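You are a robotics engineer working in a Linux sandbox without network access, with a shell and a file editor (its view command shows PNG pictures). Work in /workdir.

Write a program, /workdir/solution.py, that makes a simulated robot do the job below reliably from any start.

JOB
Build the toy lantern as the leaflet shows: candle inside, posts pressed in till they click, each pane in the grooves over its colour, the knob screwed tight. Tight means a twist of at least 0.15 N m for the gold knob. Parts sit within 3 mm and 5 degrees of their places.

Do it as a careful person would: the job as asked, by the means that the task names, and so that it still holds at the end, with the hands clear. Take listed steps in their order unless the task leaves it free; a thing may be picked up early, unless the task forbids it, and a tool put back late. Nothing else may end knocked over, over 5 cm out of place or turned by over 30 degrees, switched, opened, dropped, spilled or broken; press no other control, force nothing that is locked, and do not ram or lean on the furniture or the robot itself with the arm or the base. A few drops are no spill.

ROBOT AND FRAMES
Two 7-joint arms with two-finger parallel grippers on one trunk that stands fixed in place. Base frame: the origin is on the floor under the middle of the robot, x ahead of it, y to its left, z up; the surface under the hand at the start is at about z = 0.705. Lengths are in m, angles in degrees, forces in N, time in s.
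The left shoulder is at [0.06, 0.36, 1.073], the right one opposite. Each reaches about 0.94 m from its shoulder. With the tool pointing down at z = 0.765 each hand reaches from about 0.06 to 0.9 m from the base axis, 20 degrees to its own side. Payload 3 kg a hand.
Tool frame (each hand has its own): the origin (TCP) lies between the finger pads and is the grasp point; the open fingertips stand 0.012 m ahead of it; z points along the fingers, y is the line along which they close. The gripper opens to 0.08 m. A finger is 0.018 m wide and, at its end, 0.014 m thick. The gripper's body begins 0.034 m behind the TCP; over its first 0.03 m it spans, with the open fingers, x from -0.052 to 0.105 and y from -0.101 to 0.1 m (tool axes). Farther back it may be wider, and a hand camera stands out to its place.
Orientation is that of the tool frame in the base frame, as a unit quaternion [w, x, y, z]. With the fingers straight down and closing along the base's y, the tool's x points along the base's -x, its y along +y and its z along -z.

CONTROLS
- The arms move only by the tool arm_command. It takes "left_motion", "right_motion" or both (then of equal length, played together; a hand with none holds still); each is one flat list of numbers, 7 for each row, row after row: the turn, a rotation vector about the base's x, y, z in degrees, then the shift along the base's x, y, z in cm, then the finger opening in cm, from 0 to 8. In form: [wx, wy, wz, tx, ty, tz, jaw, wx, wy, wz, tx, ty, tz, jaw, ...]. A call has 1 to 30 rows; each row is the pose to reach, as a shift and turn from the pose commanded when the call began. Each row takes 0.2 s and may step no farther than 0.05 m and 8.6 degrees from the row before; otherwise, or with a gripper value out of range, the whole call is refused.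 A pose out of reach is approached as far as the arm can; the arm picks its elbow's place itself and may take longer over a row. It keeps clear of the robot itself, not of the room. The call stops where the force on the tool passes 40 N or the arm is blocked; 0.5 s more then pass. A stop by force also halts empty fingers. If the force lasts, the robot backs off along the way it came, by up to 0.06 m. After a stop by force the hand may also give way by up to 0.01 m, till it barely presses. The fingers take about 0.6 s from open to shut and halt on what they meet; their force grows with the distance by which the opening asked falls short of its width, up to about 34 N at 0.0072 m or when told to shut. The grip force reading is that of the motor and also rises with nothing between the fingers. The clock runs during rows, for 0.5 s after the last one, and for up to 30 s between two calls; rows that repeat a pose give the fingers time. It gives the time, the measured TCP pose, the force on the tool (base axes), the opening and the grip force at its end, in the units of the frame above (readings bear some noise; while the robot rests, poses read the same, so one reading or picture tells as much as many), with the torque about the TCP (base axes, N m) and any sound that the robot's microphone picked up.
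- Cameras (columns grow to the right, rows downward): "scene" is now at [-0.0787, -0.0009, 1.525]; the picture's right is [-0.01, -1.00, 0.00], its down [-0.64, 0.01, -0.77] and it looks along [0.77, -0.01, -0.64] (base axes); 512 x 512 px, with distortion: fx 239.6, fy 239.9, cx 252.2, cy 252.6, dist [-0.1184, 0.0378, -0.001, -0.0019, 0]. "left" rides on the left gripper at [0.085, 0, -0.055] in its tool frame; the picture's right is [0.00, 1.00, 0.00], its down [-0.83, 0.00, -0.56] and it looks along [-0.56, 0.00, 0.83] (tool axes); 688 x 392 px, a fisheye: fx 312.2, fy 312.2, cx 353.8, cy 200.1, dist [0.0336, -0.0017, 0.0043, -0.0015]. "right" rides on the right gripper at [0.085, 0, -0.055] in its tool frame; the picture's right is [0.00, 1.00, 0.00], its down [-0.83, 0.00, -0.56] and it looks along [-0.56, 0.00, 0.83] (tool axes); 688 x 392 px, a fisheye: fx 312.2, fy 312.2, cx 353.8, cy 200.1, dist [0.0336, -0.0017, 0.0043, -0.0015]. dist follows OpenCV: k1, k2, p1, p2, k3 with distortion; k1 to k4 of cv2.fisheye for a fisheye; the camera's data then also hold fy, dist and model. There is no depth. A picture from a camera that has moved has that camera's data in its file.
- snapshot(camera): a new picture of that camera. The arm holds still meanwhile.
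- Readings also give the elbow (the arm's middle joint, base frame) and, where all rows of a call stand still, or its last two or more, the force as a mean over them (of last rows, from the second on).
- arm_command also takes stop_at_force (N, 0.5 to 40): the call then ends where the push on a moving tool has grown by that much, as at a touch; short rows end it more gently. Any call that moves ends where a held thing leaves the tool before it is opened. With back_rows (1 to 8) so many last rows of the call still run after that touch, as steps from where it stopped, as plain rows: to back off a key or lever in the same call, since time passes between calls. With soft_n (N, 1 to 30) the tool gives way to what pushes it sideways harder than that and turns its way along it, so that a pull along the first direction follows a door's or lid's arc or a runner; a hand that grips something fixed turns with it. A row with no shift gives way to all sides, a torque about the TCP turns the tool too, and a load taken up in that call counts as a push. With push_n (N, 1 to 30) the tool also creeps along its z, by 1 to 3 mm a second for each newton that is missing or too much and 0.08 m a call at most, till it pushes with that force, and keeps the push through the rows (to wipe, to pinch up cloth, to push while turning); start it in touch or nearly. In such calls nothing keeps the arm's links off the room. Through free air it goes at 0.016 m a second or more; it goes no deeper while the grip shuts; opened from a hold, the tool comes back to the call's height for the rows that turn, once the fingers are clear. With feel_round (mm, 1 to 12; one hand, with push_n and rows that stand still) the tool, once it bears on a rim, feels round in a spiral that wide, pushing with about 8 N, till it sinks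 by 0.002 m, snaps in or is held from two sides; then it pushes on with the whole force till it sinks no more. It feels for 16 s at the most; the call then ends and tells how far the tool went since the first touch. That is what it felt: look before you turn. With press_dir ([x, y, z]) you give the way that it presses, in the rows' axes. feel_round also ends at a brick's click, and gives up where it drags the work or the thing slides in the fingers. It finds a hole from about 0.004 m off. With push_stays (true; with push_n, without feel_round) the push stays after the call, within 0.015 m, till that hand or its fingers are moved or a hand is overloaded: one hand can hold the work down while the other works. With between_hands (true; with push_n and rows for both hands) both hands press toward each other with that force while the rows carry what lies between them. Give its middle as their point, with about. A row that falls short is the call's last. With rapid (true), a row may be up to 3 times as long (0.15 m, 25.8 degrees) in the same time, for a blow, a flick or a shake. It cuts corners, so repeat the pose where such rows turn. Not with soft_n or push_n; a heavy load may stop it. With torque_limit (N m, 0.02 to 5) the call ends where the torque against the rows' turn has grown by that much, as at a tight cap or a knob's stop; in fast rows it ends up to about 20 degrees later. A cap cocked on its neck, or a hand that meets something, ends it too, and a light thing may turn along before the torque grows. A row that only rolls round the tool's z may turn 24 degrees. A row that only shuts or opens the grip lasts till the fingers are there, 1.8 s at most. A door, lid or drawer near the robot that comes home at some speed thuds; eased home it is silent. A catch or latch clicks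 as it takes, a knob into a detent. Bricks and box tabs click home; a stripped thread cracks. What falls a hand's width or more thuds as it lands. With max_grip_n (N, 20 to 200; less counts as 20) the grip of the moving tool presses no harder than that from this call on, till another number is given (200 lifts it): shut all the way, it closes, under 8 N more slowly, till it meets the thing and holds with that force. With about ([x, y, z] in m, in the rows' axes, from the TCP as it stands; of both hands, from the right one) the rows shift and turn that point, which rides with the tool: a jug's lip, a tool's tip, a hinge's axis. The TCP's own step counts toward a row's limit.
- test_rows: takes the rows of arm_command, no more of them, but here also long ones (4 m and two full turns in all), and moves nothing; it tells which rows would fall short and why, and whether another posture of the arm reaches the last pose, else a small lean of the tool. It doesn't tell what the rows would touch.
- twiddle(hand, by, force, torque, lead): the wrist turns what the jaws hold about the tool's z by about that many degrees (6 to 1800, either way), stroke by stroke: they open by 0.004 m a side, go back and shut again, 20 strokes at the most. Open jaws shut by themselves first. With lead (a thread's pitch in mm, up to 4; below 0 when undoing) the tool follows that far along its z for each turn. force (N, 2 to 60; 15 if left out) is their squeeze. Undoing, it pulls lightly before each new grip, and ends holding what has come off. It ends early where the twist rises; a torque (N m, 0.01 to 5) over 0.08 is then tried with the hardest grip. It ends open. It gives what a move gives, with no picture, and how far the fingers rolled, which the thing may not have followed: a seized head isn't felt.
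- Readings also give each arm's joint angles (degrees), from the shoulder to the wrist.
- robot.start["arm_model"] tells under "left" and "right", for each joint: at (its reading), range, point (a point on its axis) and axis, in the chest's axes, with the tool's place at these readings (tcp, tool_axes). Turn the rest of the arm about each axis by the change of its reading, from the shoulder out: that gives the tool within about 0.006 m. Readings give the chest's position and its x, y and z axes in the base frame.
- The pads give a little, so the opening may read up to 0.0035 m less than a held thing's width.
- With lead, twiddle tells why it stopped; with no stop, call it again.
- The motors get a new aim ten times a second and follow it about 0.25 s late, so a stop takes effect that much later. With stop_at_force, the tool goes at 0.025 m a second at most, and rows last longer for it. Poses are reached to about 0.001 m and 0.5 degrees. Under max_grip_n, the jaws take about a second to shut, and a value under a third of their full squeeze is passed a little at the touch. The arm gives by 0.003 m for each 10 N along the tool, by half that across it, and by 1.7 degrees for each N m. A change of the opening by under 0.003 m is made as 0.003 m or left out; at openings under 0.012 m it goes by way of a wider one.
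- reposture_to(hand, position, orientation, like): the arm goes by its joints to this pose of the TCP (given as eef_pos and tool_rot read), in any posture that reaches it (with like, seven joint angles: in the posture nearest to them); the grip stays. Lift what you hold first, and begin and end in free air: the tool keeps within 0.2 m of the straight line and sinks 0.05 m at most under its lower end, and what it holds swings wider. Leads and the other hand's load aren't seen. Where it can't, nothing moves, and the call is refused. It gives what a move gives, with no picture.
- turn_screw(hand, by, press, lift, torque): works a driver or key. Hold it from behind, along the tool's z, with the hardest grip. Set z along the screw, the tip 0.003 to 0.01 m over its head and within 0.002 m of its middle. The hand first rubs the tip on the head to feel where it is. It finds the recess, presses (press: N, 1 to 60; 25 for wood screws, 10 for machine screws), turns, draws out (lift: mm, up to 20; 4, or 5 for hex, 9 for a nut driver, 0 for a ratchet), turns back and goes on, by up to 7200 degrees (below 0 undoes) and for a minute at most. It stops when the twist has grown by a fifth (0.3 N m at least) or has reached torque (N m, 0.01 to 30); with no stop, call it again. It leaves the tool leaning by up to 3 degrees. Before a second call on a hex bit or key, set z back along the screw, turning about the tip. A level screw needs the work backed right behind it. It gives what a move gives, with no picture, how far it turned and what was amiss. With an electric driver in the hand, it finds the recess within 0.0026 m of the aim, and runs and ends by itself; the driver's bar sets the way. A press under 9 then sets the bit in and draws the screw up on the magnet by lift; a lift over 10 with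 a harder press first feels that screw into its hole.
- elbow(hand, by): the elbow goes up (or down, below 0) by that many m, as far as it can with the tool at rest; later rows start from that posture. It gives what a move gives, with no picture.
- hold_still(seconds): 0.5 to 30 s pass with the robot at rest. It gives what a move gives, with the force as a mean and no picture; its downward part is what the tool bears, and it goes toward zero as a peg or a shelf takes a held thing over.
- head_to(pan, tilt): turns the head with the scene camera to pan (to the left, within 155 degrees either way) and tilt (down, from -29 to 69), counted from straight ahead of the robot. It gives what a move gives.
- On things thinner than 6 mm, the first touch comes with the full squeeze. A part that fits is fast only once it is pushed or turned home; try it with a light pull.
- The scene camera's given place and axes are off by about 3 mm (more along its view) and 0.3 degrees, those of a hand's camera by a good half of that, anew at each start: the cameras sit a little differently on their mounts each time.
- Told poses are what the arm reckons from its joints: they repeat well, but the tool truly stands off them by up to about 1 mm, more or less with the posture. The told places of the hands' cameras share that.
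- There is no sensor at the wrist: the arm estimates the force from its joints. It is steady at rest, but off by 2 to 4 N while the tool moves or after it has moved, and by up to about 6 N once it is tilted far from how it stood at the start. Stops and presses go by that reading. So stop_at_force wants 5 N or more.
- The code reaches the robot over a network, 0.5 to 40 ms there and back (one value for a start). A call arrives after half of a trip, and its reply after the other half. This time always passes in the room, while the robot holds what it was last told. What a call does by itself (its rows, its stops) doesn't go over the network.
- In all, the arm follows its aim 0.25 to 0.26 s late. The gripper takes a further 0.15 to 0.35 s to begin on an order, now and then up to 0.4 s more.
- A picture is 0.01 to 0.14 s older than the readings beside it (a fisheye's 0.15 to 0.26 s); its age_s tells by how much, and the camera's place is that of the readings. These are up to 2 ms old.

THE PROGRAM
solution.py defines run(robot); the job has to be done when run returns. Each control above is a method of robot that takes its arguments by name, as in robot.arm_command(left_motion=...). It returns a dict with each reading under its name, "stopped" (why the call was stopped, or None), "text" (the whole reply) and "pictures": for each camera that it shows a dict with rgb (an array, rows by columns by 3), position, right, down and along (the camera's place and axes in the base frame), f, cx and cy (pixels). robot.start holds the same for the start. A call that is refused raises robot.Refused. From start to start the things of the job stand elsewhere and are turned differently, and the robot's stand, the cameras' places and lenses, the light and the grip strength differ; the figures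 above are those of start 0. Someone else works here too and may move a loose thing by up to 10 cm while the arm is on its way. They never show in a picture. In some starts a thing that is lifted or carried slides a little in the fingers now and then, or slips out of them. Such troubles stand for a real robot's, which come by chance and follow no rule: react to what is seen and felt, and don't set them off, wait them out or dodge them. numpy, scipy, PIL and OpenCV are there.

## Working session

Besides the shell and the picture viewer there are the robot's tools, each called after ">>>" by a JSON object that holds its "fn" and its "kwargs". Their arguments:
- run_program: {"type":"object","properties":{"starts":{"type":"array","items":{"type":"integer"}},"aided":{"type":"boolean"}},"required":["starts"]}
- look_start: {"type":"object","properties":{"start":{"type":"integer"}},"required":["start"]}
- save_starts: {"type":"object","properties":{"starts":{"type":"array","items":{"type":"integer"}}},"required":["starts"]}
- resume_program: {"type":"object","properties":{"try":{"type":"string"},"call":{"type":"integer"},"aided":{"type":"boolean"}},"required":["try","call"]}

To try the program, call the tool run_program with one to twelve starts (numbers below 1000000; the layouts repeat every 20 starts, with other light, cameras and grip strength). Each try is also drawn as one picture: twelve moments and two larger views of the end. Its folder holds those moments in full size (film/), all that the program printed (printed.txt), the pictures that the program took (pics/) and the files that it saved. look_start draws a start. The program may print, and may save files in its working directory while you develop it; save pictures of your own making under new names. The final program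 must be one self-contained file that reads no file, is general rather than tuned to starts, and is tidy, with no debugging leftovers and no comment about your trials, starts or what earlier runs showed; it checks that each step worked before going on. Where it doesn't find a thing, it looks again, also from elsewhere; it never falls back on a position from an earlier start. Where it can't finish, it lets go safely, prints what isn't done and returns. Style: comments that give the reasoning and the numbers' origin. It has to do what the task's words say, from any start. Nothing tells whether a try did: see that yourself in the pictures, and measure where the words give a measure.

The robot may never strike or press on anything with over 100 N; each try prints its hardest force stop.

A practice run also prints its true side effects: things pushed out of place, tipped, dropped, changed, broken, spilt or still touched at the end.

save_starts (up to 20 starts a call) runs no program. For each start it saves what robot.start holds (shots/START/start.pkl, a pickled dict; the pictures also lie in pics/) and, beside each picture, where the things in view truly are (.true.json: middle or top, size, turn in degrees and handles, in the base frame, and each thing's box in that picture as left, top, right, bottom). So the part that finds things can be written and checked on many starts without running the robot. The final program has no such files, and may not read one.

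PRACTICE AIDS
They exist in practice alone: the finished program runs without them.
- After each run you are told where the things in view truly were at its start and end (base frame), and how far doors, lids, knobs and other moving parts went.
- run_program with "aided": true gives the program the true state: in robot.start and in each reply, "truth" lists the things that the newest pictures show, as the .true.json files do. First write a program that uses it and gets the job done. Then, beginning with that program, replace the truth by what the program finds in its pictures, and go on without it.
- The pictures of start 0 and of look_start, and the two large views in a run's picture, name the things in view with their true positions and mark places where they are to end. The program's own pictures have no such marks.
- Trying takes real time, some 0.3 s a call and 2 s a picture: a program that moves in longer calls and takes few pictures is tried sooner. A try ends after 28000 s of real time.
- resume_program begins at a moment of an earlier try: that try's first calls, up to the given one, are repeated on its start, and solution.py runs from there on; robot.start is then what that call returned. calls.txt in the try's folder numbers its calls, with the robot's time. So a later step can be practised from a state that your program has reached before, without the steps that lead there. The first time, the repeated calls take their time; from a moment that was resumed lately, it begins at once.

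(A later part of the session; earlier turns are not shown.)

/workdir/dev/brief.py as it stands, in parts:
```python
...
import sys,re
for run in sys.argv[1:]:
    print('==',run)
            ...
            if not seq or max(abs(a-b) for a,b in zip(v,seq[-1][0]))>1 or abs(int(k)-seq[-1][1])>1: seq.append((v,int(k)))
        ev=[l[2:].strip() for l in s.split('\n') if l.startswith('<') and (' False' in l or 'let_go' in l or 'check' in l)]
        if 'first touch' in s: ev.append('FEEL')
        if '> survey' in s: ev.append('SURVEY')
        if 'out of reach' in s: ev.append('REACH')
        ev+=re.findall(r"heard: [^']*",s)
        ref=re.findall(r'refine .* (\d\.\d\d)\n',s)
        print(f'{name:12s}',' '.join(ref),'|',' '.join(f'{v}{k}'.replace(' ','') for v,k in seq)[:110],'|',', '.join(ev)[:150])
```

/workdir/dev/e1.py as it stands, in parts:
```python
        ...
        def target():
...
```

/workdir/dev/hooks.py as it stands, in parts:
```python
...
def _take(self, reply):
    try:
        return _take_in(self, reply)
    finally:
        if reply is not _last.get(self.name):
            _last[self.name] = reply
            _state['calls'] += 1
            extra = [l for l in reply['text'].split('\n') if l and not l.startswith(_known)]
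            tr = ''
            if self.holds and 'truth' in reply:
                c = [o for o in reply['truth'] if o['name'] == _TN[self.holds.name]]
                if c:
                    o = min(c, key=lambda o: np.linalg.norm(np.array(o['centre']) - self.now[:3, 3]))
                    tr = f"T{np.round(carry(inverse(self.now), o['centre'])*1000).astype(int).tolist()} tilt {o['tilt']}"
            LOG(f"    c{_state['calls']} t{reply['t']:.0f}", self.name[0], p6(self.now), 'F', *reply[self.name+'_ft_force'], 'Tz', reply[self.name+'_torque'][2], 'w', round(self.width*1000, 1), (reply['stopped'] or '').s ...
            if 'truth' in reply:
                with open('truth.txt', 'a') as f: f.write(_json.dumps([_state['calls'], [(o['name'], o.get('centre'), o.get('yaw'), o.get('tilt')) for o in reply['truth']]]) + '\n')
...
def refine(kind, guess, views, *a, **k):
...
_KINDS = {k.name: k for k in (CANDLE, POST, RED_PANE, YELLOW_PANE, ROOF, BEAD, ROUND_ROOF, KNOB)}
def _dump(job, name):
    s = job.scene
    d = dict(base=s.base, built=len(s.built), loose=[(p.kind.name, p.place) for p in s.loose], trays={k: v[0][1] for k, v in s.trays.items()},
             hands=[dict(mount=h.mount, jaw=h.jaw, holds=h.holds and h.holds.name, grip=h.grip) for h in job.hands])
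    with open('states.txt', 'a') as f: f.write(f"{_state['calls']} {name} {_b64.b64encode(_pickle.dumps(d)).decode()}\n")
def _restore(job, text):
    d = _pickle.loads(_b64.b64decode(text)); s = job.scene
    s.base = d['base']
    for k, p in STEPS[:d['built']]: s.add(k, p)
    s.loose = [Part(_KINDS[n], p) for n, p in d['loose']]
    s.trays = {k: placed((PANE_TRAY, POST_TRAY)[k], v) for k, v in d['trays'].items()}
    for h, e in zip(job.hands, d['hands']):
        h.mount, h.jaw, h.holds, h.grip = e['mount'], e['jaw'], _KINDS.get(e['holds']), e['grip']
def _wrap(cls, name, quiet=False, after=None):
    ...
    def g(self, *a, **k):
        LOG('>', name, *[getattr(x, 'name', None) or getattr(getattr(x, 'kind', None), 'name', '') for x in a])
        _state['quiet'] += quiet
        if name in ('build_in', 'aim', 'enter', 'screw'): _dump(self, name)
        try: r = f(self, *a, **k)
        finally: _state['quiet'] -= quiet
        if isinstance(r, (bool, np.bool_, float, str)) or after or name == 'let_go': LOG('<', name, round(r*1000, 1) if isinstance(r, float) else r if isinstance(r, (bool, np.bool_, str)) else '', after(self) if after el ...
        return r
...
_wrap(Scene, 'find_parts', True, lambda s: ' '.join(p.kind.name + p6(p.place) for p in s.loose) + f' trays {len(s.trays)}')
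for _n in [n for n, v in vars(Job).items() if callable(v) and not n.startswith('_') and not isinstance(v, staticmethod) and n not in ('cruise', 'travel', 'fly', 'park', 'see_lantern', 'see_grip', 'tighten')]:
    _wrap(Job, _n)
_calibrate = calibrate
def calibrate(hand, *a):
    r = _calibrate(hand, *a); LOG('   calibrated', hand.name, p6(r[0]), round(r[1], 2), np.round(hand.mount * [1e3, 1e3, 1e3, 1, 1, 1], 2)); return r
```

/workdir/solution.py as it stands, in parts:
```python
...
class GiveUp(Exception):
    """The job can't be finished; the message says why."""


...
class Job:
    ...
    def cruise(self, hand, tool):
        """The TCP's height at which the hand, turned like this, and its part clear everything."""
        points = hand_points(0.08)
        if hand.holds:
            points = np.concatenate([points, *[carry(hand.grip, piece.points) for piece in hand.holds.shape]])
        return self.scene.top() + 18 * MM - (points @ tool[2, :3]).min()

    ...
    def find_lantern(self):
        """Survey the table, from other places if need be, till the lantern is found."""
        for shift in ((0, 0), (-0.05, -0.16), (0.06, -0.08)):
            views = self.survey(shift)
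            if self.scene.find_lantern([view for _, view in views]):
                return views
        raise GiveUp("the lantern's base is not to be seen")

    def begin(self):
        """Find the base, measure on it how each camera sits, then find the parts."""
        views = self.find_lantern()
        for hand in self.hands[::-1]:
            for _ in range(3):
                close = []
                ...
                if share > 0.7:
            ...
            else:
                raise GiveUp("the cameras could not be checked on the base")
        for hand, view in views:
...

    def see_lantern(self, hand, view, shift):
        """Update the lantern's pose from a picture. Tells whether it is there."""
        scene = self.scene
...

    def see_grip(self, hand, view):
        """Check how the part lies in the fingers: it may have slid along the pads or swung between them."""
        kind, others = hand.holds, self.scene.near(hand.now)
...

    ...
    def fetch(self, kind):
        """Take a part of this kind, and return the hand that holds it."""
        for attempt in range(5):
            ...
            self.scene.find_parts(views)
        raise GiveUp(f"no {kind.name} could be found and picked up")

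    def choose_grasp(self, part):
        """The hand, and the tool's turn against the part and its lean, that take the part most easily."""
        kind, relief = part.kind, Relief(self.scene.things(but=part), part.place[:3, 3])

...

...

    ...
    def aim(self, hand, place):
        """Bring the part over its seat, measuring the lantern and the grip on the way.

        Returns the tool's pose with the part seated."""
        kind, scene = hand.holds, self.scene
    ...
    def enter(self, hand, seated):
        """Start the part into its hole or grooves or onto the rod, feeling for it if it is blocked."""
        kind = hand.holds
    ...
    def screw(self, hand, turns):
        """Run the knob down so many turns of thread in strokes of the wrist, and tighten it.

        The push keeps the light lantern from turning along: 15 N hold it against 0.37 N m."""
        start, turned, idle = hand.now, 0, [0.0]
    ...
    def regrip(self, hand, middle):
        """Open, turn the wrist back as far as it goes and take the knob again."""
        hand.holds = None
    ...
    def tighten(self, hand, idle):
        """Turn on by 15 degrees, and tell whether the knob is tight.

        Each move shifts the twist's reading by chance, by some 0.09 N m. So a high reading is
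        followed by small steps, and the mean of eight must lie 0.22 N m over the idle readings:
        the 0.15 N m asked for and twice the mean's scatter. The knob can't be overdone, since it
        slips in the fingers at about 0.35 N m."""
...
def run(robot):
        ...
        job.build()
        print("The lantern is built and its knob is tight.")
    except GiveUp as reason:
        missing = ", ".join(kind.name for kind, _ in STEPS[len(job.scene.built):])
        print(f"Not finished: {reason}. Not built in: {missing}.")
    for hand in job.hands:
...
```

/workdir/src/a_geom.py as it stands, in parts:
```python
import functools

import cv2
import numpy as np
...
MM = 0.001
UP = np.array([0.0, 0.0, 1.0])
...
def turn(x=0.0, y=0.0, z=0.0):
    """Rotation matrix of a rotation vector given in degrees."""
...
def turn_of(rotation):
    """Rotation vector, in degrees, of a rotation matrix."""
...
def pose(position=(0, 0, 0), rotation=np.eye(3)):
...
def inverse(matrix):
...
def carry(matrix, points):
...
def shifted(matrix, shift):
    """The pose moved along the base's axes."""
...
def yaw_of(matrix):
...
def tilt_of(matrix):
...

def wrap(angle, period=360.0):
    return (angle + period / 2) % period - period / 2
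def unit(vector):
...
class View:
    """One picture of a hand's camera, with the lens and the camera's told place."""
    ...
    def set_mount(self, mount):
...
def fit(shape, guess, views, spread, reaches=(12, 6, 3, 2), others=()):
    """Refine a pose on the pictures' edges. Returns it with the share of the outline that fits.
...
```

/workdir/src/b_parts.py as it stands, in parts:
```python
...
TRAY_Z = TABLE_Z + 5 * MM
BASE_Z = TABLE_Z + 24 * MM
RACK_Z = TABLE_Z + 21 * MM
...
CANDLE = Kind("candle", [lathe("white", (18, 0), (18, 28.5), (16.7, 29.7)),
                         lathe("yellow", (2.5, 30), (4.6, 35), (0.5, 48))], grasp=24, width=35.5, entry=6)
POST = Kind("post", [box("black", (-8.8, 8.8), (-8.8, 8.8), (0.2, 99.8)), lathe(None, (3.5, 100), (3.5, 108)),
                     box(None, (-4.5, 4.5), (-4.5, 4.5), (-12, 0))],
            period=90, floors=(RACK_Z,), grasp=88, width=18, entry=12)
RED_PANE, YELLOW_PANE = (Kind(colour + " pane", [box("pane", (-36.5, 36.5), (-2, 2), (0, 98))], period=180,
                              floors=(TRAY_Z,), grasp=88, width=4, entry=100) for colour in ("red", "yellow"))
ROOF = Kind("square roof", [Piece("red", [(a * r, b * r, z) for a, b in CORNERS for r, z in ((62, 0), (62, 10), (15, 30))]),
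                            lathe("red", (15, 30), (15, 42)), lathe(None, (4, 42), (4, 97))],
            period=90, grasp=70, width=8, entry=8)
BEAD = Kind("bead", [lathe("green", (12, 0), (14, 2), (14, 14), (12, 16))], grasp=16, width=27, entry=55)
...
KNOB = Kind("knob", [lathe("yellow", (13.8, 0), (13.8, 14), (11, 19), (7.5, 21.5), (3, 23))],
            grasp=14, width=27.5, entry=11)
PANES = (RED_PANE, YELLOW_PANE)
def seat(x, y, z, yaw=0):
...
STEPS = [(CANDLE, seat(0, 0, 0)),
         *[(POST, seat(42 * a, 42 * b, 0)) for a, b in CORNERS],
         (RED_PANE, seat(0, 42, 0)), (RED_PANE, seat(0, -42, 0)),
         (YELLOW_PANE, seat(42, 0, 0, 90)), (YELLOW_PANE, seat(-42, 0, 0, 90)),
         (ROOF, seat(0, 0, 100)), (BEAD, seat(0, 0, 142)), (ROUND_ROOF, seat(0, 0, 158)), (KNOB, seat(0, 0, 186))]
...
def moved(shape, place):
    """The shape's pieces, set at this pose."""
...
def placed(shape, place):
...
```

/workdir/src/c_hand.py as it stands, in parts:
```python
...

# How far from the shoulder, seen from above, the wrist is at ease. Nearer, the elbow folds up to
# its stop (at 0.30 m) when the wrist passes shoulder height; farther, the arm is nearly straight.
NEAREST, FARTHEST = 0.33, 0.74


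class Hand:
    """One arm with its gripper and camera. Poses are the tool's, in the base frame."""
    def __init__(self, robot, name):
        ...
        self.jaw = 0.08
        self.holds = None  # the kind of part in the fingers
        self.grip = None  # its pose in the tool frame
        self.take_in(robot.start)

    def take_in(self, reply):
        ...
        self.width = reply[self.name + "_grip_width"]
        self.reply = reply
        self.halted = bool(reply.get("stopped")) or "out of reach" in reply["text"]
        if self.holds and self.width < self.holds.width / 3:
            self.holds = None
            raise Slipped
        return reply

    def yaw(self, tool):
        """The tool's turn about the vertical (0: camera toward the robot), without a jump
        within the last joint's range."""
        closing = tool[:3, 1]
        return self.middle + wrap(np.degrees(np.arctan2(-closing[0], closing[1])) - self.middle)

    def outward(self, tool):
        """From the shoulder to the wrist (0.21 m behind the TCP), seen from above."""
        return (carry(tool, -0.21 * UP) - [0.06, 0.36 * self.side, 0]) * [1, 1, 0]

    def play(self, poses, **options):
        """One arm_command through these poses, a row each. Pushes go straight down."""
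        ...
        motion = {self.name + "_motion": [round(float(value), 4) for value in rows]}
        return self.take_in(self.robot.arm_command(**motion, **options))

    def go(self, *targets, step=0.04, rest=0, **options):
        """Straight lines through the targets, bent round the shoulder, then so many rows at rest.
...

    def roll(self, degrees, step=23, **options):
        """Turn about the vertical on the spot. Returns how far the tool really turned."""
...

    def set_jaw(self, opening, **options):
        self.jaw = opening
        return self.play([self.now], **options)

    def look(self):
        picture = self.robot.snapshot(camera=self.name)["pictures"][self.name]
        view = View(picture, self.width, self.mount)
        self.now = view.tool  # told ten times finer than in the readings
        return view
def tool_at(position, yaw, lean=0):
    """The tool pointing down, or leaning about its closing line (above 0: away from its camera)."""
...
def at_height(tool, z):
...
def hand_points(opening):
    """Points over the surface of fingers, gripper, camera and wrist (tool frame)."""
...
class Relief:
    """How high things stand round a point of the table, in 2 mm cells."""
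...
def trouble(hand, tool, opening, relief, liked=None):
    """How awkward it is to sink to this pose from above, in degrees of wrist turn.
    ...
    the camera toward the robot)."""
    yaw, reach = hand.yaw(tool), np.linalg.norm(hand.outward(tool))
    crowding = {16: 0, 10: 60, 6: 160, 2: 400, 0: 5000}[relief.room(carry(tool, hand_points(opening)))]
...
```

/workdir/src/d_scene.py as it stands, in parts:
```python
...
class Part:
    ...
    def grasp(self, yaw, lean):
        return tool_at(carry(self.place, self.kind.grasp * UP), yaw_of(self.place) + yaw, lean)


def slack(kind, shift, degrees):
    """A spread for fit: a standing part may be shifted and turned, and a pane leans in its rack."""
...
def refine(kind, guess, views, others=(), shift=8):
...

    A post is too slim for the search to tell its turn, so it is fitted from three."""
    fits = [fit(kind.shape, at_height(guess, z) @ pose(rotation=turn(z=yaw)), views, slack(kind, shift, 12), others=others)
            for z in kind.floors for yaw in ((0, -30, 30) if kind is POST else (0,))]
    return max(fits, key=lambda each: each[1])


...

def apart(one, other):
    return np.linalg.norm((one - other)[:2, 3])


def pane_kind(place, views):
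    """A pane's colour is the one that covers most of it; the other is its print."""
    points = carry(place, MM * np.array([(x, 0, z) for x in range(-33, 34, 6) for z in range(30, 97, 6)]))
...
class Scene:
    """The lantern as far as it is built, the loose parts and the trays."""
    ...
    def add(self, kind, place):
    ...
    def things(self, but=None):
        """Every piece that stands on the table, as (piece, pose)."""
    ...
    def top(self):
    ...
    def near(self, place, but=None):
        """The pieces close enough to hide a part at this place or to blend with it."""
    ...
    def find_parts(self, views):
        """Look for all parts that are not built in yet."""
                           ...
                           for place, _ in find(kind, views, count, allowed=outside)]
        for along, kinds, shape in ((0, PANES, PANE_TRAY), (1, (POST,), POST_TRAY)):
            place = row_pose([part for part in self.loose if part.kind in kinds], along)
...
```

```bash
cd /workdir && mkdir -p old && cp -r src old/src_020 && python3 - <<'E'
import re
p='src/c_hand.py'; s=open(p).read()
s=s.replace('''# How far from the shoulder, seen from above, the wrist is at ease. Nearer, the elbow folds up to
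# its stop (at 0.30 m) when the wrist passes shoulder height; farther, the arm is nearly straight.
NEAREST, FARTHEST = 0.33, 0.74
''','''class FellShort(Exception):
    """The arm could not get to where it was sent."""


# How far from the shoulder, seen from above, the wrist is at ease. Nearer, the elbow folds up to
# its stop (at 0.30 m) when the wrist passes shoulder height; farther, the arm is nearly straight.
NEAREST, FARTHEST = 0.345, 0.74
''')
s=s.replace('''        self.holds = None  # the kind of part in the fingers
        self.grip = None  # its pose in the tool frame
''','''        self.holds = None  # the part in the fingers
        self.grip = None  # its pose in the tool frame
        self.clicked = False  # whether a click was heard since this was last cleared
        self.unreached = []  # poses that the arm fell short of
''')
s=s.replace('''        self.reply = reply
        self.halted = bool(reply.get("stopped")) or "out of reach" in reply["text"]
        if self.holds and self.width < self.holds.width / 3:
            self.holds = None
            raise Slipped
        return reply
''','''        self.halted = bool(reply.get("stopped")) or "out of reach" in reply["text"]
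        self.listen(reply)
        if self.holds and self.width < self.holds.kind.width / 3:
            self.holds = None
            raise Slipped

    def listen(self, reply):
        self.clicked |= "snap" in reply["text"] or "click" in reply["text"]

    def load(self):
        """The pieces of the part in the fingers, as (piece, pose)."""
        return placed(self.holds.kind.shape, self.now @ self.grip) if self.holds else []
''')
s=s.replace('''    def outward(self, tool):
        """From the shoulder to the wrist (0.21 m behind the TCP), seen from above."""
        return (carry(tool, -0.21 * UP) - [0.06, 0.36 * self.side, 0]) * [1, 1, 0]
''','''    def outward(self, tool, shoulder=1):
        """From the own shoulder (-1: the other) to the wrist, 0.21 m behind the TCP, seen from above."""
        return (carry(tool, -0.21 * UP) - [0.06, 0.36 * self.side * shoulder, 0]) * [1, 1, 0]
''')
s=s.replace('''        return self.take_in(self.robot.arm_command(**motion, **options))
''','''        self.take_in(self.robot.arm_command(**motion, **options))
''')
a=s.index('    def go(self'); b=s.index('    def roll(self')
s=s[:a]+'''    def line(self, start, end, step):
        """Poses from start to end, at most step and 8 degrees apart: straight, but round the shoulder."""
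        swing = self.yaw(end) - self.yaw(start)
        lean = turn_of((turn(z=swing) @ start[:3, :3]).T @ end[:3, :3])
        least = min(NEAREST, *np.linalg.norm([self.outward(start), self.outward(end)], axis=1))
        for count in itertools.count(int((abs(swing) + np.linalg.norm(lean)) / 8) + 1):
            poses = [pose(start[:3, 3] + s * (end - start)[:3, 3], turn(z=s * swing) @ start[:3, :3] @ turn(*(s * lean)))
                     for s in np.linspace(0, 1, count + 1)]
            poses = [shifted(each, unit(self.outward(each)) * max(least - np.linalg.norm(self.outward(each)), 0))
                     for each in poses]
            if np.linalg.norm(np.diff(poses, axis=0)[:, :3, 3], axis=1).max() <= step or count > 100:
                return poses[1:]

    def go(self, *targets, step=0.04, rest=0, **options):
        """Through the targets, then so many rows at rest. Tells whether the tool got there."""
        poses = [each for start, end in zip((self.now, *targets), targets) for each in self.line(start, end, step)]
        poses += [targets[-1]] * rest
        # A call takes 30 rows, and its turns must stay well under 180 degrees.
        for chunk in np.array_split(np.array(poses), (len(poses) + 19) // 20):
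            self.play(chunk, **options)
            if self.halted:
                return False
        return True

    def rise(self, height, **options):
        return self.go(shifted(self.now, height * UP), step=8 * MM, **options)

    def sink(self, target, force=5, **options):
        """Down to the target, slowly, unless the tool touches something. Tells whether it got there."""
        return self.go(target, step=(2 if force <= 5 else 5) * MM, stop_at_force=force, **options)

'''+s[b:]
s=s.replace('''    def set_jaw(self, opening, **options):
        self.jaw = opening
        return self.play([self.now], **options)

    def look(self):
        picture = self.robot.snapshot(camera=self.name)["pictures"][self.name]
        view = View(picture, self.width, self.mount)
''','''    def set_jaw(self, opening):
        self.jaw = opening
        self.play([self.now])

    def look(self):
        reply = self.robot.snapshot(camera=self.name)
        self.listen(reply)
        view = View(reply["pictures"][self.name], self.width, self.mount)
''')
s=s.replace('''def calibrate(hand''','''def backed(tool, z):
    """The tool drawn back along its own axis to this height, so that it keeps its target in view."""
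    return shifted(tool, tool[:3, 2] * (z - tool[2, 3]) / tool[2, 2])


def calibrate(hand''')
a=s.index('    yaw, reach = hand.yaw(tool)')
s=s[:a]+'''    yaw = hand.yaw(tool)
    own, other = (np.linalg.norm(hand.outward(tool, shoulder)) for shoulder in (1, -1))
    crowding = {16: 0, 10: 60, 6: 160, 2: 400, 0: 5000}[relief.room(carry(tool, hand_points(opening)))]
    strain = abs(yaw - (hand.middle / 3 if liked is None else liked)) + 1000 * (abs(yaw - hand.middle) > 150)
    reach = 25 * max(NEAREST - min(own, other), own - FARTHEST, 0) / MM
    failed = any(apart(tool, each) < 0.12 and np.linalg.norm(turn_of(each[:3, :3].T @ tool[:3, :3])) < 40
                 for each in hand.unreached)
    return crowding + strain + reach + 10 * (180 - tilt_of(tool)) + 2000 * failed
'''
open(p,'w').write(s)

p='src/a_geom.py'; s=open(p).read()
s=s.replace('import functools\n','import functools\nimport itertools\n')
s=s.replace('''def wrap(angle''','''def apart(one, other):
    """The distance between two poses, seen from above."""
    return np.linalg.norm((one - other)[:2, 3])


def wrap(angle''')
open(p,'w').write(s)

p='src/b_parts.py'; s=open(p).read()
s=s.replace('grasp=24, width=35.5','grasp=22, width=35.5').replace('floors=(RACK_Z,), grasp=88','floors=(RACK_Z,), grasp=82').replace('floors=(TRAY_Z,), grasp=88','floors=(TRAY_Z,), grasp=80')
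open(p,'w').write(s)

p='src/d_scene.py'; s=open(p).read()
s=s.replace('''def apart(one, other):
    return np.linalg.norm((one - other)[:2, 3])


''','')
s=s.replace('''        return tool_at(carry(self.place, self.kind.grasp * UP), yaw_of(self.place) + yaw, lean)
''','''        """The tool's pose on the part. A leaning finger's corner hangs lower, so that tool is raised."""
        drop = 12 * (np.cos(np.radians(lean)) - 1) + 9 * abs(np.sin(np.radians(lean)))
        return tool_at(carry(self.place, self.kind.grasp * UP) + drop * MM * UP, yaw_of(self.place) + yaw, lean)
''')
s=s.replace('''    A post is too slim for the search to tell its turn, so it is fitted from three."""
    fits = [fit(kind.shape, at_height(guess, z) @ pose(rotation=turn(z=yaw)), views, slack(kind, shift, 12), others=others)
            for z in kind.floors for yaw in ((0, -30, 30) if kind is POST else (0,))]
    return max(fits, key=lambda each: each[1])
''','''    A post is so slim that its turn may be far off: where it fits badly, other turns are tried."""
    fits = []
    for yaw in (0, -30, 30) if kind is POST else (0,):
        if not fits or fits[0][1] < 0.7:
            fits += [fit(kind.shape, at_height(guess, z) @ pose(rotation=turn(z=yaw)), views,
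                         slack(kind, shift, 12), others=others) for z in kind.floors]
    return max(fits, key=lambda each: each[1])
''')
s=s.replace('''        for along, kinds, shape in ((0, PANES''','''        # Posts stand square in their rack, 60 mm apart: the row tells their turn better than each alone.
        posts = [part for part in self.loose if part.kind is POST]
        for one, other in sorted(itertools.combinations(posts, 2), key=lambda two: apart(two[0].place, two[1].place)):
            if abs(wrap(apart(one.place, other.place), 0.06)) < 5 * MM:
                x, y = (one.place - other.place)[:2, 3]
                for part in (one, other):
                    part.place = pose(part.place[:3, 3], turn(z=np.degrees(np.arctan2(y, x))))
        for along, kinds, shape in ((0, PANES''')
open(p,'w').write(s)
E
cat > src/e_job.py <<'E'


# ---------------------------------------------------------------- the job

class GiveUp(Exception):
    """The job can't be finished; the message says why."""


SURVEY = ((0.46, 0.12), (0.66, 0.12), (0.66, 0.42), (0.46, 0.42))  # mirrored for the right hand
SURVEY_Z = 1.02  # over the leaflet, the tallest thing within reach
PITCH = 1.25 * MM  # of the knob's thread
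SETTLE = 3  # rows at rest before a picture, which is up to 0.26 s older than the readings
SLIDE = 25 * MM  # room kept under a carried part, which may have slid down in the fingers unseen


class Job:
    def __init__(self, robot):
        self.hands = [Hand(robot, "left"), Hand(robot, "right")]
        self.scene = Scene()

    # ------------------------------------------------------------ getting about

    def cruise(self, hand, tool):
        """The TCP's height at which the hand, turned like this, and its part clear everything."""
        depth = 18 * MM - (hand_points(0.08) @ tool[2, :3]).min()
        if hand.holds:
            points = carry(hand.grip, np.concatenate([piece.points for piece in hand.holds.kind.shape]))
            depth = max(depth, SLIDE + 5 * MM - (points @ tool[2, :3]).min())
        return self.scene.top() + depth

    def fly(self, hand, target, rest=0):
        """Up, across and down. An arm that falls short often gets on from where it stopped."""
        for _ in range(2):
            z = max(self.cruise(hand, hand.now), self.cruise(hand, target))
            corners = [at_height(each, z) for each in (hand.now, target) if each[2, 3] < z - MM]
            if hand.go(*corners, target, rest=rest):
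                return True
        hand.unreached.append(target)
        return False

    def park(self, hand, aside=0.42):
        self.fly(hand, tool_at([0.46, aside * hand.side, SURVEY_Z], 0, 15))

    def travel(self, hand, target, rest=SETTLE):
        """Fly to the target with the other hand out of the way."""
        other = self.hands[hand is self.hands[0]]
        aside = max(0.42, target[1, 3] * other.side + 0.32)
        if other.now[1, 3] * other.side < aside - 0.04 or other.now[2, 3] < SURVEY_Z - 0.03:
            self.park(other, aside)
        if not self.fly(hand, target, rest):
            raise FellShort

    # ------------------------------------------------------------ looking

    def pictures(self, hand, tools):
        """A view from each of these poses that the hand can reach."""
        views = []
        for tool in tools:
            with contextlib.suppress(FellShort):
                self.travel(hand, tool)
                views.append(hand.look())
        return views

    def survey(self, attempt=0):
        """Pictures of the whole table by every empty hand, as (hand, view), each attempt from other places."""
        ahead, aside = ((0, 0), (-0.04, -0.16), (0.06, -0.08))[attempt % 3]
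        views = []
        for hand in self.hands[::-1]:
            if not hand.holds:
                hand.jaw = 0.08
                tools = [tool_at([x + ahead, (y + aside) * hand.side, SURVEY_Z], 0, 15) for x, y in SURVEY]
                views += [(hand, view) for view in self.pictures(hand, tools)]
        return views

    def find_lantern(self):
        """Survey the table, from other places if need be, till the lantern is found."""
        for attempt in range(3):
            views = self.survey(attempt)
            if self.scene.find_lantern([view for _, view in views]):
                return views
        raise GiveUp("the lantern's base is not to be seen")

    def begin(self):
        """Find the base, measure on it how each camera sits, then find the parts."""
        views = self.find_lantern()
        for hand in self.hands[::-1]:
            for _ in range(3):
                close = self.pictures(hand, [tool_at(self.scene.base[:3, 3] + 0.14 * UP, yaw * hand.side)
                                             for yaw in (0, 45, -45)])
                base, share = calibrate(hand, close, self.scene.base) if len(close) > 1 else (None, 0)
                if share > 0.7:
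                    self.scene.base = base
                    break
                hand.mount = np.zeros(6)
                views = self.find_lantern()
            else:
                raise GiveUp("the cameras could not be checked on the base")
        for hand, view in views:
            view.set_mount(hand.mount)
        self.scene.find_parts([view for _, view in views])

    def see_lantern(self, view, shape, shift, others=()):
        """Update the lantern's pose from a picture. Tells whether it is there."""
        scene = self.scene
        guess = pose([*scene.base[:2, 3], BASE_Z], turn(z=yaw_of(scene.base)))
        base, share = fit(shape, guess, [view], (shift, shift, 1, 0.1, 0.1, shift / 2),
                          (12, 6, 3, 2) if shift > 2 else (4, 2), others)
        if share > 0.45:
            scene.base = base
        return share > 0.45

    def see_grip(self, hand, view):
        """Check how the part lies in the fingers: it may have slid along the pads or swung between them."""
        kind, others = hand.holds.kind, self.scene.near(hand.now)
        guess = view.tool @ hand.grip
        if kind in PANES:  # seen edge on, it shows only how it leans sideways
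            place, _ = fit(kind.shape, guess, [view], (0.4, 0.3, 0.4, 0.3, 0.3, 0.5), (4, 2), others)
        else:
            place, share = fit(kind.shape, guess, [view], (1.5, 0.5, 1, 0.3, 0.5, kind.period > 0), (6, 3, 2), others)
            slid, slid_share = fit(kind.shape, guess, [view], (4, 0.5, 6, 0.5, 5, 5 * (kind is ROOF)),
                                   (24, 12, 6, 3, 2), others)
            if slid_share > share + 0.04:
                place = slid
        hand.grip = inverse(view.tool) @ place

    # ------------------------------------------------------------ picking

    def fetch(self, kind):
        """Take a part of this kind, and return the hand that holds it."""
        for attempt in range(7):
            parts = [part for part in self.scene.loose if part.kind is kind]
            if parts:
                part = min(parts, key=lambda each: apart(each.place, self.scene.base))
                hand, way = self.choose_grasp(part)
                try:
                    if self.sight(hand, part, way) and self.pick(hand, part, way):
                        return hand
                except FellShort:
                    hand.unreached.append(part.grasp(*way))
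                    continue
            views = [view for _, view in self.survey(attempt)]
            self.scene.find_lantern(views)
            self.scene.find_parts(views)
        raise GiveUp(f"no {kind.name} could be found and picked up")

    def choose_grasp(self, part):
        """The hand, and the tool's turn against the part and its lean, that take the part most easily."""
        kind, relief = part.kind, Relief(self.scene.things(but=part), part.place[:3, 3])

        def cost(choice):
            hand, way = choice
            across = hand.side * (part.place[1, 3] + 0.03) < 0
            return trouble(hand, part.grasp(*way), kind.opening, relief) + 200 * across

        return min(((hand, (yaw, lean)) for hand in self.hands for yaw in range(0, 360, kind.period or 15)
                    for lean in (0, 15, -15, 30, -30)), key=cost)

    def sight(self, hand, part, way):
        """Look at the part from aside, then from just over it till two looks agree. False if it is gone."""
        kind, (yaw, lean) = part.kind, way
        hand.jaw = kind.opening
        aside = part.grasp(yaw + np.copysign(35, hand.middle - hand.yaw(part.grasp(*way))), lean)
        self.travel(hand, backed(aside, self.cruise(hand, aside)))
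        views = []
        for _ in range(4):
            before, others = part.place, self.scene.near(part.place, but=part)
            views = [*views[-1:], hand.look()]
            part.place, _ = refine(kind, before, views, others)
            if fit(kind.shape, part.place, views[-1:], slack(kind, 0.7, 1), (3, 2), others)[1] < 0.5:
                return False
            if len(views) > 1 and apart(part.place, before) < 4 * MM and abs(yaw_of(inverse(before) @ part.place)) < 6:
                return True
            over = at_height(part.grasp(*way), part.place[2, 3] + kind.top + 27 * MM)  # fingertips clear of it
            if not hand.go(at_height(over, max(hand.now[2, 3], over[2, 3])), over, rest=SETTLE):
                raise FellShort
        return False

    def pick(self, hand, part, way):
        """Take the part under the hand and draw it out of its rack. False if the fingers miss it."""
        kind, grasp = part.kind, part.grasp(*way)
        hand.go(at_height(grasp, hand.now[2, 3] - 5 * MM), rest=1)
        if not hand.sink(grasp, 8, rest=1):
            return False
        hand.set_jaw(0)
        if abs(hand.width - kind.width) > 3 * MM:
            hand.set_jaw(kind.opening)
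            return False
        # The pads centre the part between them and turn its flats their way; only the roof,
        # held by its round rod, keeps its turn.
        point, closing, yaw = carry(part.place, kind.grasp * UP), hand.now[:3, 1], hand.yaw(hand.now)
        point -= closing * (closing @ (point - hand.now[:3, 3]))
        if kind is ROOF:
            yaw += wrap(yaw_of(part.place) - yaw, 90)
        part.place = pose(point - kind.grasp * UP, turn(z=yaw))
        hand.holds, hand.grip = part, inverse(hand.now) @ part.place
        self.scene.loose.remove(part)
        hand.rise(24 * MM)
        return True

    def put_back(self, hand):
        """Set the part down where it was taken, so that it stands straight again."""
        part, tool = hand.holds, hand.holds.place @ inverse(hand.grip)
        self.travel(hand, shifted(tool, (SLIDE + 20 * MM) * UP))
        hand.sink(shifted(tool, -2 * MM * UP), 8)
        self.let_go(hand)
        self.scene.loose.append(part)

    def let_go(self, hand):
        """Open in two steps, so as not to flick the part, and draw the fingers off it."""
        kind, hand.holds = hand.holds.kind, None
        hand.set_jaw(hand.width + 5 * MM)
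        hand.set_jaw(kind.opening)
        hand.rise(max(kind.top - kind.grasp, 0) + 22 * MM, rest=SETTLE)

    # ------------------------------------------------------------ putting in

    def aim(self, hand, place):
        """Bring the part over its seat, measuring the lantern and the grip on the way.

        Returns the tool's pose with the part seated."""
        kind, scene = hand.holds.kind, self.scene
        for _ in range(5):
            seats = [place @ pose(rotation=turn(z=yaw)) for yaw in range(0, 360, kind.period or 15)]
            relief, liked = Relief(scene.things(), scene.base[:3, 3]), hand.middle + 110 if kind is KNOB else None
            chosen = min(seats, key=lambda each: trouble(hand, scene.base @ each @ inverse(hand.grip), kind.opening,
                                                         relief, liked))

            def seated():
                return scene.base @ chosen @ inverse(hand.grip)

            # The square roof hides what lies under it, so it is held aside for the first look.
            high = at_height(seated(), self.cruise(hand, seated()))
            aside = 0.16 * (kind is ROOF) * high[:3, 1] * np.sign(high[1, 1]) * hand.side
            views = self.pictures(hand, [shifted(high, aside)])
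            if not views:
                hand.unreached.append(high)
                continue
            self.see_grip(hand, views[0])
            if not self.see_lantern(views[0], scene.lantern, 6, hand.load()):
                self.find_lantern()
                continue
            hover = shifted(seated(), (kind.entry + SLIDE) * UP)
            if not hand.go(at_height(hover, max(hover[2, 3], hand.now[2, 3])), hover, rest=SETTLE):
                hand.unreached.append(hover)
                continue
            view = hand.look()
            self.see_grip(hand, view)
            if kind is ROOF or self.see_lantern(view, scene.lantern, 2, hand.load()):
                return seated()
        raise GiveUp(f"the {kind.name} could not be brought over its place")

    def enter(self, hand, seated):
        """Start the part into its hole or grooves or onto the rod, feeling for it if it is blocked."""
        kind, rim = hand.holds.kind, seated[2, 3] + hand.holds.kind.entry
        hand.clicked = False
        over = at_height(seated, rim + 2.5 * MM)
        # The joints settle up to 0.5 mm off, so the aim is mended just over the rim.
        free = hand.sink(over, 8, rest=2) and (apart(hand.now, over) < 0.4 * MM or hand.sink(over, rest=2))
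        if free:
            hand.sink(at_height(seated, rim - min(kind.entry + 3 * MM, 14 * MM)))
        # The knob's thread takes it 3.5 mm down the rod; the touch tells the height to 1.5 mm.
        touch = hand.now[2, 3]
        if hand.clicked or rim - touch > (2 if kind is KNOB else 3) * MM:
            return True
        hand.play([hand.now] * 3, push_n=8, feel_round=3)
        return hand.clicked or touch - hand.now[2, 3] > 2.8 * MM

    def press_home(self, hand, seated):
        """Take a part that has entered the rest of the way down. Tells whether it may be let go."""
        kind = hand.holds.kind
        # The rod's tip would meet the gripper before the bead is home: it slides the last 8 mm itself.
        end = seated[2, 3] + (8 * MM if kind is BEAD else -3 * MM)
        if kind is not KNOB and hand.now[2, 3] > end + 5 * MM and not hand.clicked:
            hand.sink(at_height(hand.now, end), 8)
        if kind is POST:
            for force in (12, 20, 30, 38):
                if not hand.clicked:
                    hand.play([hand.now] * 8, push_n=force)
            return hand.clicked
        if kind is not KNOB and hand.now[2, 3] > end + 5 * MM:
            hand.play([hand.now] * 10, push_n=10)
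        return True

    def holds_fast(self, hand, seated):
        """A light pull of 5 mm: does the lantern come along? Then it is set down again."""
        if hand.holds.kind is KNOB:
            hand.go(at_height(seated, hand.now[2, 3]), push_n=6)
            hand.roll(-40, 8, push_n=6)  # starts the thread
        start = hand.now
        hand.rise(5 * MM + hand.force[2].clip(0) * 0.5 * MM, rest=SETTLE)
        if hand.holds.kind not in (POST, KNOB):
            return False
        shape = self.scene.lantern if hand.holds.kind is POST else moved(ROOF.shape, seat(0, 0, 100))
        guess = shifted(self.scene.base, 2 * MM * UP)
        found, share = fit(shape, guess, [hand.look()], (2, 2, 3, 1, 1, 15), others=hand.load())
        lifted = carry(found, carry(inverse(self.scene.base), start[:3, 3]))[2] - start[2, 3]
        if lifted > 2 * MM or share < 0.4:
            hand.sink(shifted(start, -2 * MM * UP))
            return True
        return False

    def put_in(self, hand, place):
        """Two tries at getting the part home. If it won't go, it is put back to be taken anew."""
        for _ in range(2):
            seated = self.aim(hand, place)
            if (self.enter(hand, seated) and self.press_home(hand, seated)) or self.holds_fast(hand, seated):
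                return True
        self.put_back(hand)
        return False

    # ------------------------------------------------------------ the knob

    def screw(self, hand, turns):
        """Run the knob down so many turns of thread in strokes of the wrist, and tighten it.

        The push keeps the light lantern from turning along: 12 N hold it against 0.3 N m."""
        start, turned, idle = hand.now, 0, [0.0]
        while turned < (turns + 2) * 360:
            upright = tilt_of(hand.now) > 178.5
            room = hand.yaw(hand.now) - hand.middle + 145 if upright else 90 - turned
            free = (turns - 0.6) * 360 - turned
            before = hand.yaw(hand.now)
            if room < 35:
                self.regrip(hand, start[:3, 3] - min(turned / 360, turns) * PITCH * UP)
                continue
            if free > 10:
                hand.roll(-min(room, free), 23 if upright else 8, push_n=6)
            elif self.tighten(hand, idle):
                return True
            turned += max(before - hand.yaw(hand.now), 5)
        return False

    def regrip(self, hand, middle):
        """Open, turn the wrist back as far as it goes and take the knob again."""
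        knob, hand.holds = hand.holds, None
        hand.set_jaw(KNOB.opening)
        hand.go(tool_at(middle + 6 * MM * UP, hand.yaw(hand.now)))  # a push leaves the arm's aim some mm deeper
        hand.roll(hand.middle + 145 - hand.yaw(hand.now))
        hand.go(tool_at(middle, hand.middle + 145))
        hand.holds = knob
        hand.set_jaw(0)

    def tighten(self, hand, idle):
        """Turn on by 15 degrees, and tell whether the knob is tight.

        Each move shifts the twist's reading by chance, by some 0.09 N m. So a high reading is
        followed by small steps, and the mean of eight must lie 0.22 N m over the idle readings:
        the 0.15 N m asked for and twice the mean's scatter."""
        level, twists = np.median(idle), []
        while len(twists) < 8:
            hand.play([pose(hand.now[:3, 3], turn(z=-(2 if twists else 15) * share) @ hand.now[:3, :3])
                       for share in (0.5, 1, 1)], push_n=12)
            twists.append(hand.twist)
            if np.mean(twists) - level < 0.09 + 0.13 * len(twists) / 8:
                idle += twists
                return False
        hand.play([pose(hand.now[:3, 3], turn(z=4) @ hand.now[:3, :3])] * 6, push_n=6)  # take the strain off
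        return True

    # ------------------------------------------------------------ checking

    def inspect(self, hand, kind, place):
        """How high the part stands over its seat, or None if it isn't there, seen from up to three sides."""
        scene = self.scene
        seat_now = scene.base @ place
        x, y = (seat_now - scene.base)[:2, 3]
        # A pane has been seen edge on so far: it is looked at from across the lantern.
        yaws = np.degrees(np.arctan2(y, x)) + np.array([-40, 40]) if kind in PANES else hand.middle + np.array([0, 90])
        tools = [tool_at(carry(seat_now, max(kind.top + 42 * MM, 0.14 - place[2, 3]) * UP), yaw) for yaw in yaws]
        liked = (hand.yaw(hand.now) + hand.middle) / 2
        for tool in [None] * (kind not in PANES) + sorted(tools, key=lambda each: abs(hand.yaw(each) - liked)):
            for view in [hand.look()] if tool is None else self.pictures(hand, [tool]):
                self.see_lantern(view, scene.lantern + moved(kind.shape, place), 3)
                want = scene.base @ place
                found, share = fit(kind.shape, want, [view], (0.3, 0.3, 3, 0.3, 0.3, 0.3), others=scene.near(want))
                if share > 0.5:
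                    return found[2, 3] - want[2, 3]
        return None

    def build_in(self, kind, place):
        """Fetch a part of this kind and put it into its place, till it is seen to sit there."""
        for _ in range(6):
            try:
                hand = self.fetch(kind)
                if not self.put_in(hand, place):
                    continue
                if kind is KNOB:
                    self.screw(hand, 6)
                self.let_go(hand)
            except Slipped:
                continue
            gap = self.inspect(hand, kind, place)
            if gap is not None:
                self.scene.add(kind, place)
                return
        raise GiveUp(f"the {kind.name} doesn't stay in the fingers or won't go into its place")

    def build(self):
        self.begin()
        for kind, place in STEPS[len(self.scene.built):]:
            self.build_in(kind, place)

    def clear_away(self):
        """Put down what is still held, and take both hands away."""
        for hand in self.hands:
            with contextlib.suppress(FellShort, Slipped):
                if hand.holds:
                    self.put_back(hand)
            self.park(hand)


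def run(robot):
    job = Job(robot)
    try:
        job.build()
        print("The lantern is built and its knob is tight.")
    except (GiveUp, FellShort, robot.Refused) as reason:
        missing = ", ".join(kind.name for kind, _ in STEPS[len(job.scene.built):])
        print(f"Not finished: {reason}. Not built in: {missing}.")
    job.clear_away()
E
sed -i 's/^import functools$/import contextlib\nimport functools/' src/a_geom.py
python3 - <<'E'
p='/workdir/dev/hooks.py'; s=open(p).read()
s=s.replace("_TN[self.holds.name]","_TN[self.holds.kind.name]")
s=s.replace("holds=h.holds and h.holds.name,","holds=h.holds and (h.holds.kind.name, h.holds.place),")
s=s.replace("_KINDS.get(e['holds']), e['grip']","e['holds'] and Part(_KINDS[e['holds'][0]], e['holds'][1]), e['grip']")
s=s.replace("name == 'let_go'","name == 'inspect'")
s=s.replace("'see_grip', 'tighten')","'see_grip', 'tighten', 'pictures', 'choose_grasp', 'put_in')")
open(p,'w').write(s)
p='/workdir/dev/brief.py'; s=open(p).read()
s=s.replace("'let_go' in l or 'check' in l","'inspect' in l or 'holds_fast' in l").replace("l[2:].strip() for","l[2:].strip()[:24].replace('inspect ','') for")
s=s.replace("if '> survey' in s: ev.append('SURVEY')","if '> survey' in s: ev.append('SURVEY')\n        if '> put_back' in s: ev.append('PUTBACK')\n        if re.search(r'w 0\\.\\d',s): ev.append('SLIP')")
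s=s.replace("        print(f'{name:12s}'","        ev=[e for e in ev if e!='heard: snap']\n        if '-q' in sys.argv and len(seq)<=2 and len(ev)==1 and re.match(r'-?[01]\\.',ev[0]) and min(map(float,ref))>.6: continue\n        print(f'{name:12s}'").replace("for run in sys.argv[1:]:","for run in [a for a in sys.argv[1:] if a!='-q']:")
open(p,'w').write(s)
E
dev/build.sh dev/none.py; python3 -m pyflakes solution.py 2>/dev/null | head
```

```text
(no output)
```

>>> {"fn": "run_program", "kwargs": {"starts": [103,116,101], "aided": true}}

```text
start 103: the program ran to its end; ended at 390 s after 215 calls; force stops 0; side effects: lantern post1 on the floor; picture: runs/022_start103/film.png
truly, at the start (base frame, m): lantern base middle [0.503, 0.067, 0.72], turned -175.0 degrees; toy candle middle [0.49, 0.554, 0.729], turned 132.0 degrees; red picture pane middle [0.532, -0.16, 0.759], turned -90.0 degrees; yellow picture pane middle [0.472, -0.16, 0.759], turned -90.0 degrees; yellow picture pane middle [0.352, -0.16, 0.759], turned -90.0 degrees; red picture pane middle [0.412, -0.16, 0.759], turned -90.0 degrees; square lantern roof middle [0.384, -0.302, 0.758], turned -90.0 degrees; green lantern bead middle [0.319, 0.538, 0.713], turned 21.0 degrees; round lantern roof middle [0.52, -0.295, 0.724], turned -90.0 degrees; lantern post middle [0.505, 0.43, 0.774], turned -90.0 degrees; lantern post middle [0.505, 0.37, 0.774], turned -90.0 degrees; lantern post middle [0.505, 0.31, 0.774], turned -90.0 degrees; lantern post middle [0.505, 0.25, 0.774], turned -90.0 degrees; gold knob middle [0.286, 0.226, 0.716], turned 52.0 degrees; blue cylinder block middle [0.658, -0.243, 0.724], turned -73.0 degrees; red cube block middle [0.68, -0.19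, 0.721], turned -90.0 degrees
truly, at the end (base frame, m): lantern base middle [0.503, 0.067, 0.72], turned -175.0 degrees; toy candle middle [0.503, 0.067, 0.753], turned 136.0 degrees; red picture pane middle [0.532, -0.16, 0.759], turned -90.0 degrees; yellow picture pane middle [0.473, -0.161, 0.759], turned -90.0 degrees; yellow picture pane middle [0.353, -0.203, 0.759], turned -90.0 degrees; red picture pane middle [0.413, -0.203, 0.759], turned -90.0 degrees; square lantern roof middle [0.384, -0.302, 0.758], turned -90.0 degrees; green lantern bead middle [0.304, 0.545, 0.713], turned 16.0 degrees; round lantern roof middle [0.52, -0.295, 0.724], turned -90.0 degrees; lantern post middle [-0.076, 0.356, 0.009], turned -26.0 degrees; lantern post middle [0.381, 0.465, 0.786], turned -2.0 degrees; lantern post middle [0.663, 0.466, 0.714], turned -49.0 degrees; lantern post middle [0.464, 0.022, 0.777], turned 5.0 degrees; gold knob middle [0.286, 0.226, 0.716], turned 52.0 degrees; tray of lantern posts middle [0.408, 0.407, 0.724], turned -3.0 degrees; glockenspiel mallet middle [0.562, -0.52, 0.713], turned -90.0 degrees
truly, parts that move: shape sorter lid turns from 0 (shut) to 115 (open) degrees: -0 at the start, -0 to -0 on the way, -0 at the end; left birch drawer slides from 0 (shut) to 304 (open) mm: 0 at the start, 0 to 0 on the way, 0 at the end; top grey drawer slides from 0 (shut) to 296 (open) mm: 0 at the start, 0 to 0 on the way, 0 at the end
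Not finished: no post could be found and picked up. Not built in: post, post, post, red pane, red pane, yellow pane, yellow pane, square roof, bead, round roof, knob.

start 116: the program ran to its end; ended at 311 s after 162 calls; force stops 0; side effects: none; picture: runs/022_start116/film.png
truly, at the start (base frame, m): lantern base middle [0.489, 0.038, 0.72], turned 100.0 degrees; toy candle middle [0.427, 0.42, 0.734], turned -61.0 degrees; red picture pane middle [0.532, -0.16, 0.759], turned -90.0 degrees; yellow picture pane middle [0.472, -0.16, 0.759], turned -90.0 degrees; yellow picture pane middle [0.352, -0.16, 0.759], turned -90.0 degrees; red picture pane middle [0.412, -0.16, 0.759], turned -90.0 degrees; square lantern roof middle [0.384, -0.302, 0.758], turned -90.0 degrees; green lantern bead middle [0.328, 0.441, 0.718], turned 60.0 degrees; round lantern roof middle [0.503, -0.317, 0.724], turned 88.0 degrees; lantern post middle [0.505, 0.43, 0.774], turned -90.0 degrees; lantern post middle [0.505, 0.37, 0.774], turned -90.0 degrees; lantern post middle [0.505, 0.31, 0.774], turned -90.0 degrees; lantern post middle [0.505, 0.25, 0.774], turned -90.0 degrees; gold knob middle [0.339, 0.072, 0.716], turned -163.0 degrees; lantern leaflet middle [0.746, 0.261, 0.838], turned -95.0 degrees; blue stacking ring middle [0.635, -0.12, 0.714], turned -90.0 degrees
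truly, at the end (base frame, m): lantern base middle [0.489, 0.038, 0.72], turned 100.0 degrees; toy candle middle [0.436, 0.472, 0.728], turned -7.0 degrees; red picture pane middle [0.532, -0.16, 0.759], turned -90.0 degrees; yellow picture pane middle [0.472, -0.16, 0.759], turned -90.0 degrees; yellow picture pane middle [0.352, -0.16, 0.759], turned -90.0 degrees; red picture pane middle [0.412, -0.16, 0.759], turned -90.0 degrees; square lantern roof middle [0.384, -0.302, 0.758], turned -90.0 degrees; green lantern bead middle [0.328, 0.441, 0.718], turned 60.0 degrees; round lantern roof middle [0.503, -0.317, 0.724], turned 88.0 degrees; lantern post middle [0.505, 0.43, 0.774], turned -90.0 degrees; lantern post middle [0.505, 0.37, 0.774], turned -90.0 degrees; lantern post middle [0.505, 0.31, 0.774], turned -90.0 degrees; lantern post middle [0.505, 0.25, 0.774], turned -90.0 degrees; gold knob middle [0.339, 0.072, 0.716], turned -163.0 degrees; tray of lantern posts middle [0.445, 0.34, 0.715], turned -90.0 degrees; glockenspiel mallet middle [0.562, -0.52, 0.713], turned -90.0 degrees
truly, parts that move: shape sorter lid turns from 0 (shut) to 115 (open) degrees: -0 at the start, -0 to -0 on the way, -0 at the end; left birch drawer slides from 0 (shut) to 304 (open) mm: 0 at the start, 0 to 0 on the way, 0 at the end; top grey drawer slides from 0 (shut) to 296 (open) mm: 0 at the start, 0 to 0 on the way, 0 at the end
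Not finished: no candle could be found and picked up. Not built in: candle, post, post, post, post, red pane, red pane, yellow pane, yellow pane, square roof, bead, round roof, knob.

start 101: the program ran to its end; ended at 165 s after 98 calls; force stops 0; side effects: none; picture: runs/022_start101/film.png
truly, at the start (base frame, m): lantern base middle [0.699, -0.13, 0.72], turned -23.0 degrees; toy candle middle [0.508, -0.056, 0.729], turned 108.0 degrees; red picture pane middle [0.732, -0.36, 0.759], turned -90.0 degrees; yellow picture pane middle [0.672, -0.36, 0.759], turned -90.0 degrees; yellow picture pane middle [0.552, -0.36, 0.759], turned -90.0 degrees; red picture pane middle [0.612, -0.36, 0.759], turned -90.0 degrees; square lantern roof middle [0.584, -0.502, 0.758], turned -90.0 degrees; green lantern bead middle [0.535, -0.122, 0.713], turned -80.0 degrees; round lantern roof middle [0.715, -0.469, 0.724], turned -134.0 degrees; lantern post middle [0.705, 0.23, 0.774], turned -90.0 degrees; lantern post middle [0.705, 0.17, 0.774], turned -90.0 degrees; lantern post middle [0.705, 0.11, 0.774], turned -90.0 degrees; lantern post middle [0.705, 0.05, 0.774], turned -90.0 degrees; gold knob middle [0.614, 0.065, 0.721], turned -3.0 degrees; tray of lantern posts middle [0.645, 0.14, 0.715], turned -90.0 degrees; tray of lantern panes middle [0.64, -0.44, 0.716], turned -90.0 degrees
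truly, at the end (base frame, m): lantern base middle [0.698, -0.13, 0.72], turned -23.0 degrees; toy candle middle [0.697, -0.131, 0.753], turned 69.0 degrees; red picture pane middle [0.732, -0.36, 0.759], turned -90.0 degrees; yellow picture pane middle [0.672, -0.36, 0.759], turned -90.0 degrees; yellow picture pane middle [0.552, -0.36, 0.759], turned -90.0 degrees; red picture pane middle [0.612, -0.36, 0.759], turned -90.0 degrees; square lantern roof middle [0.584, -0.502, 0.758], turned -90.0 degrees; green lantern bead middle [0.535, -0.122, 0.713], turned -80.0 degrees; round lantern roof middle [0.715, -0.469, 0.724], turned -134.0 degrees; lantern post middle [0.685, 0.224, 0.774], turned -82.0 degrees; lantern post middle [0.694, 0.164, 0.774], turned -81.0 degrees; lantern post middle [0.701, 0.105, 0.774], turned -80.0 degrees; lantern post middle [0.643, -0.153, 0.777], turned -22.0 degrees; gold knob middle [0.615, 0.032, 0.721], turned 3.0 degrees; tray of lantern panes middle [0.64, -0.44, 0.716], turned -90.0 degrees
truly, parts that move: left birch drawer slides from 0 (shut) to 304 (open) mm: 0 at the start, 0 to 0 on the way, 0 at the end
Not finished: the post could not be brought over its place. Not built in: post, post, post, red pane, red pane, yellow pane, yellow pane, square roof, bead, round roof, knob.
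```

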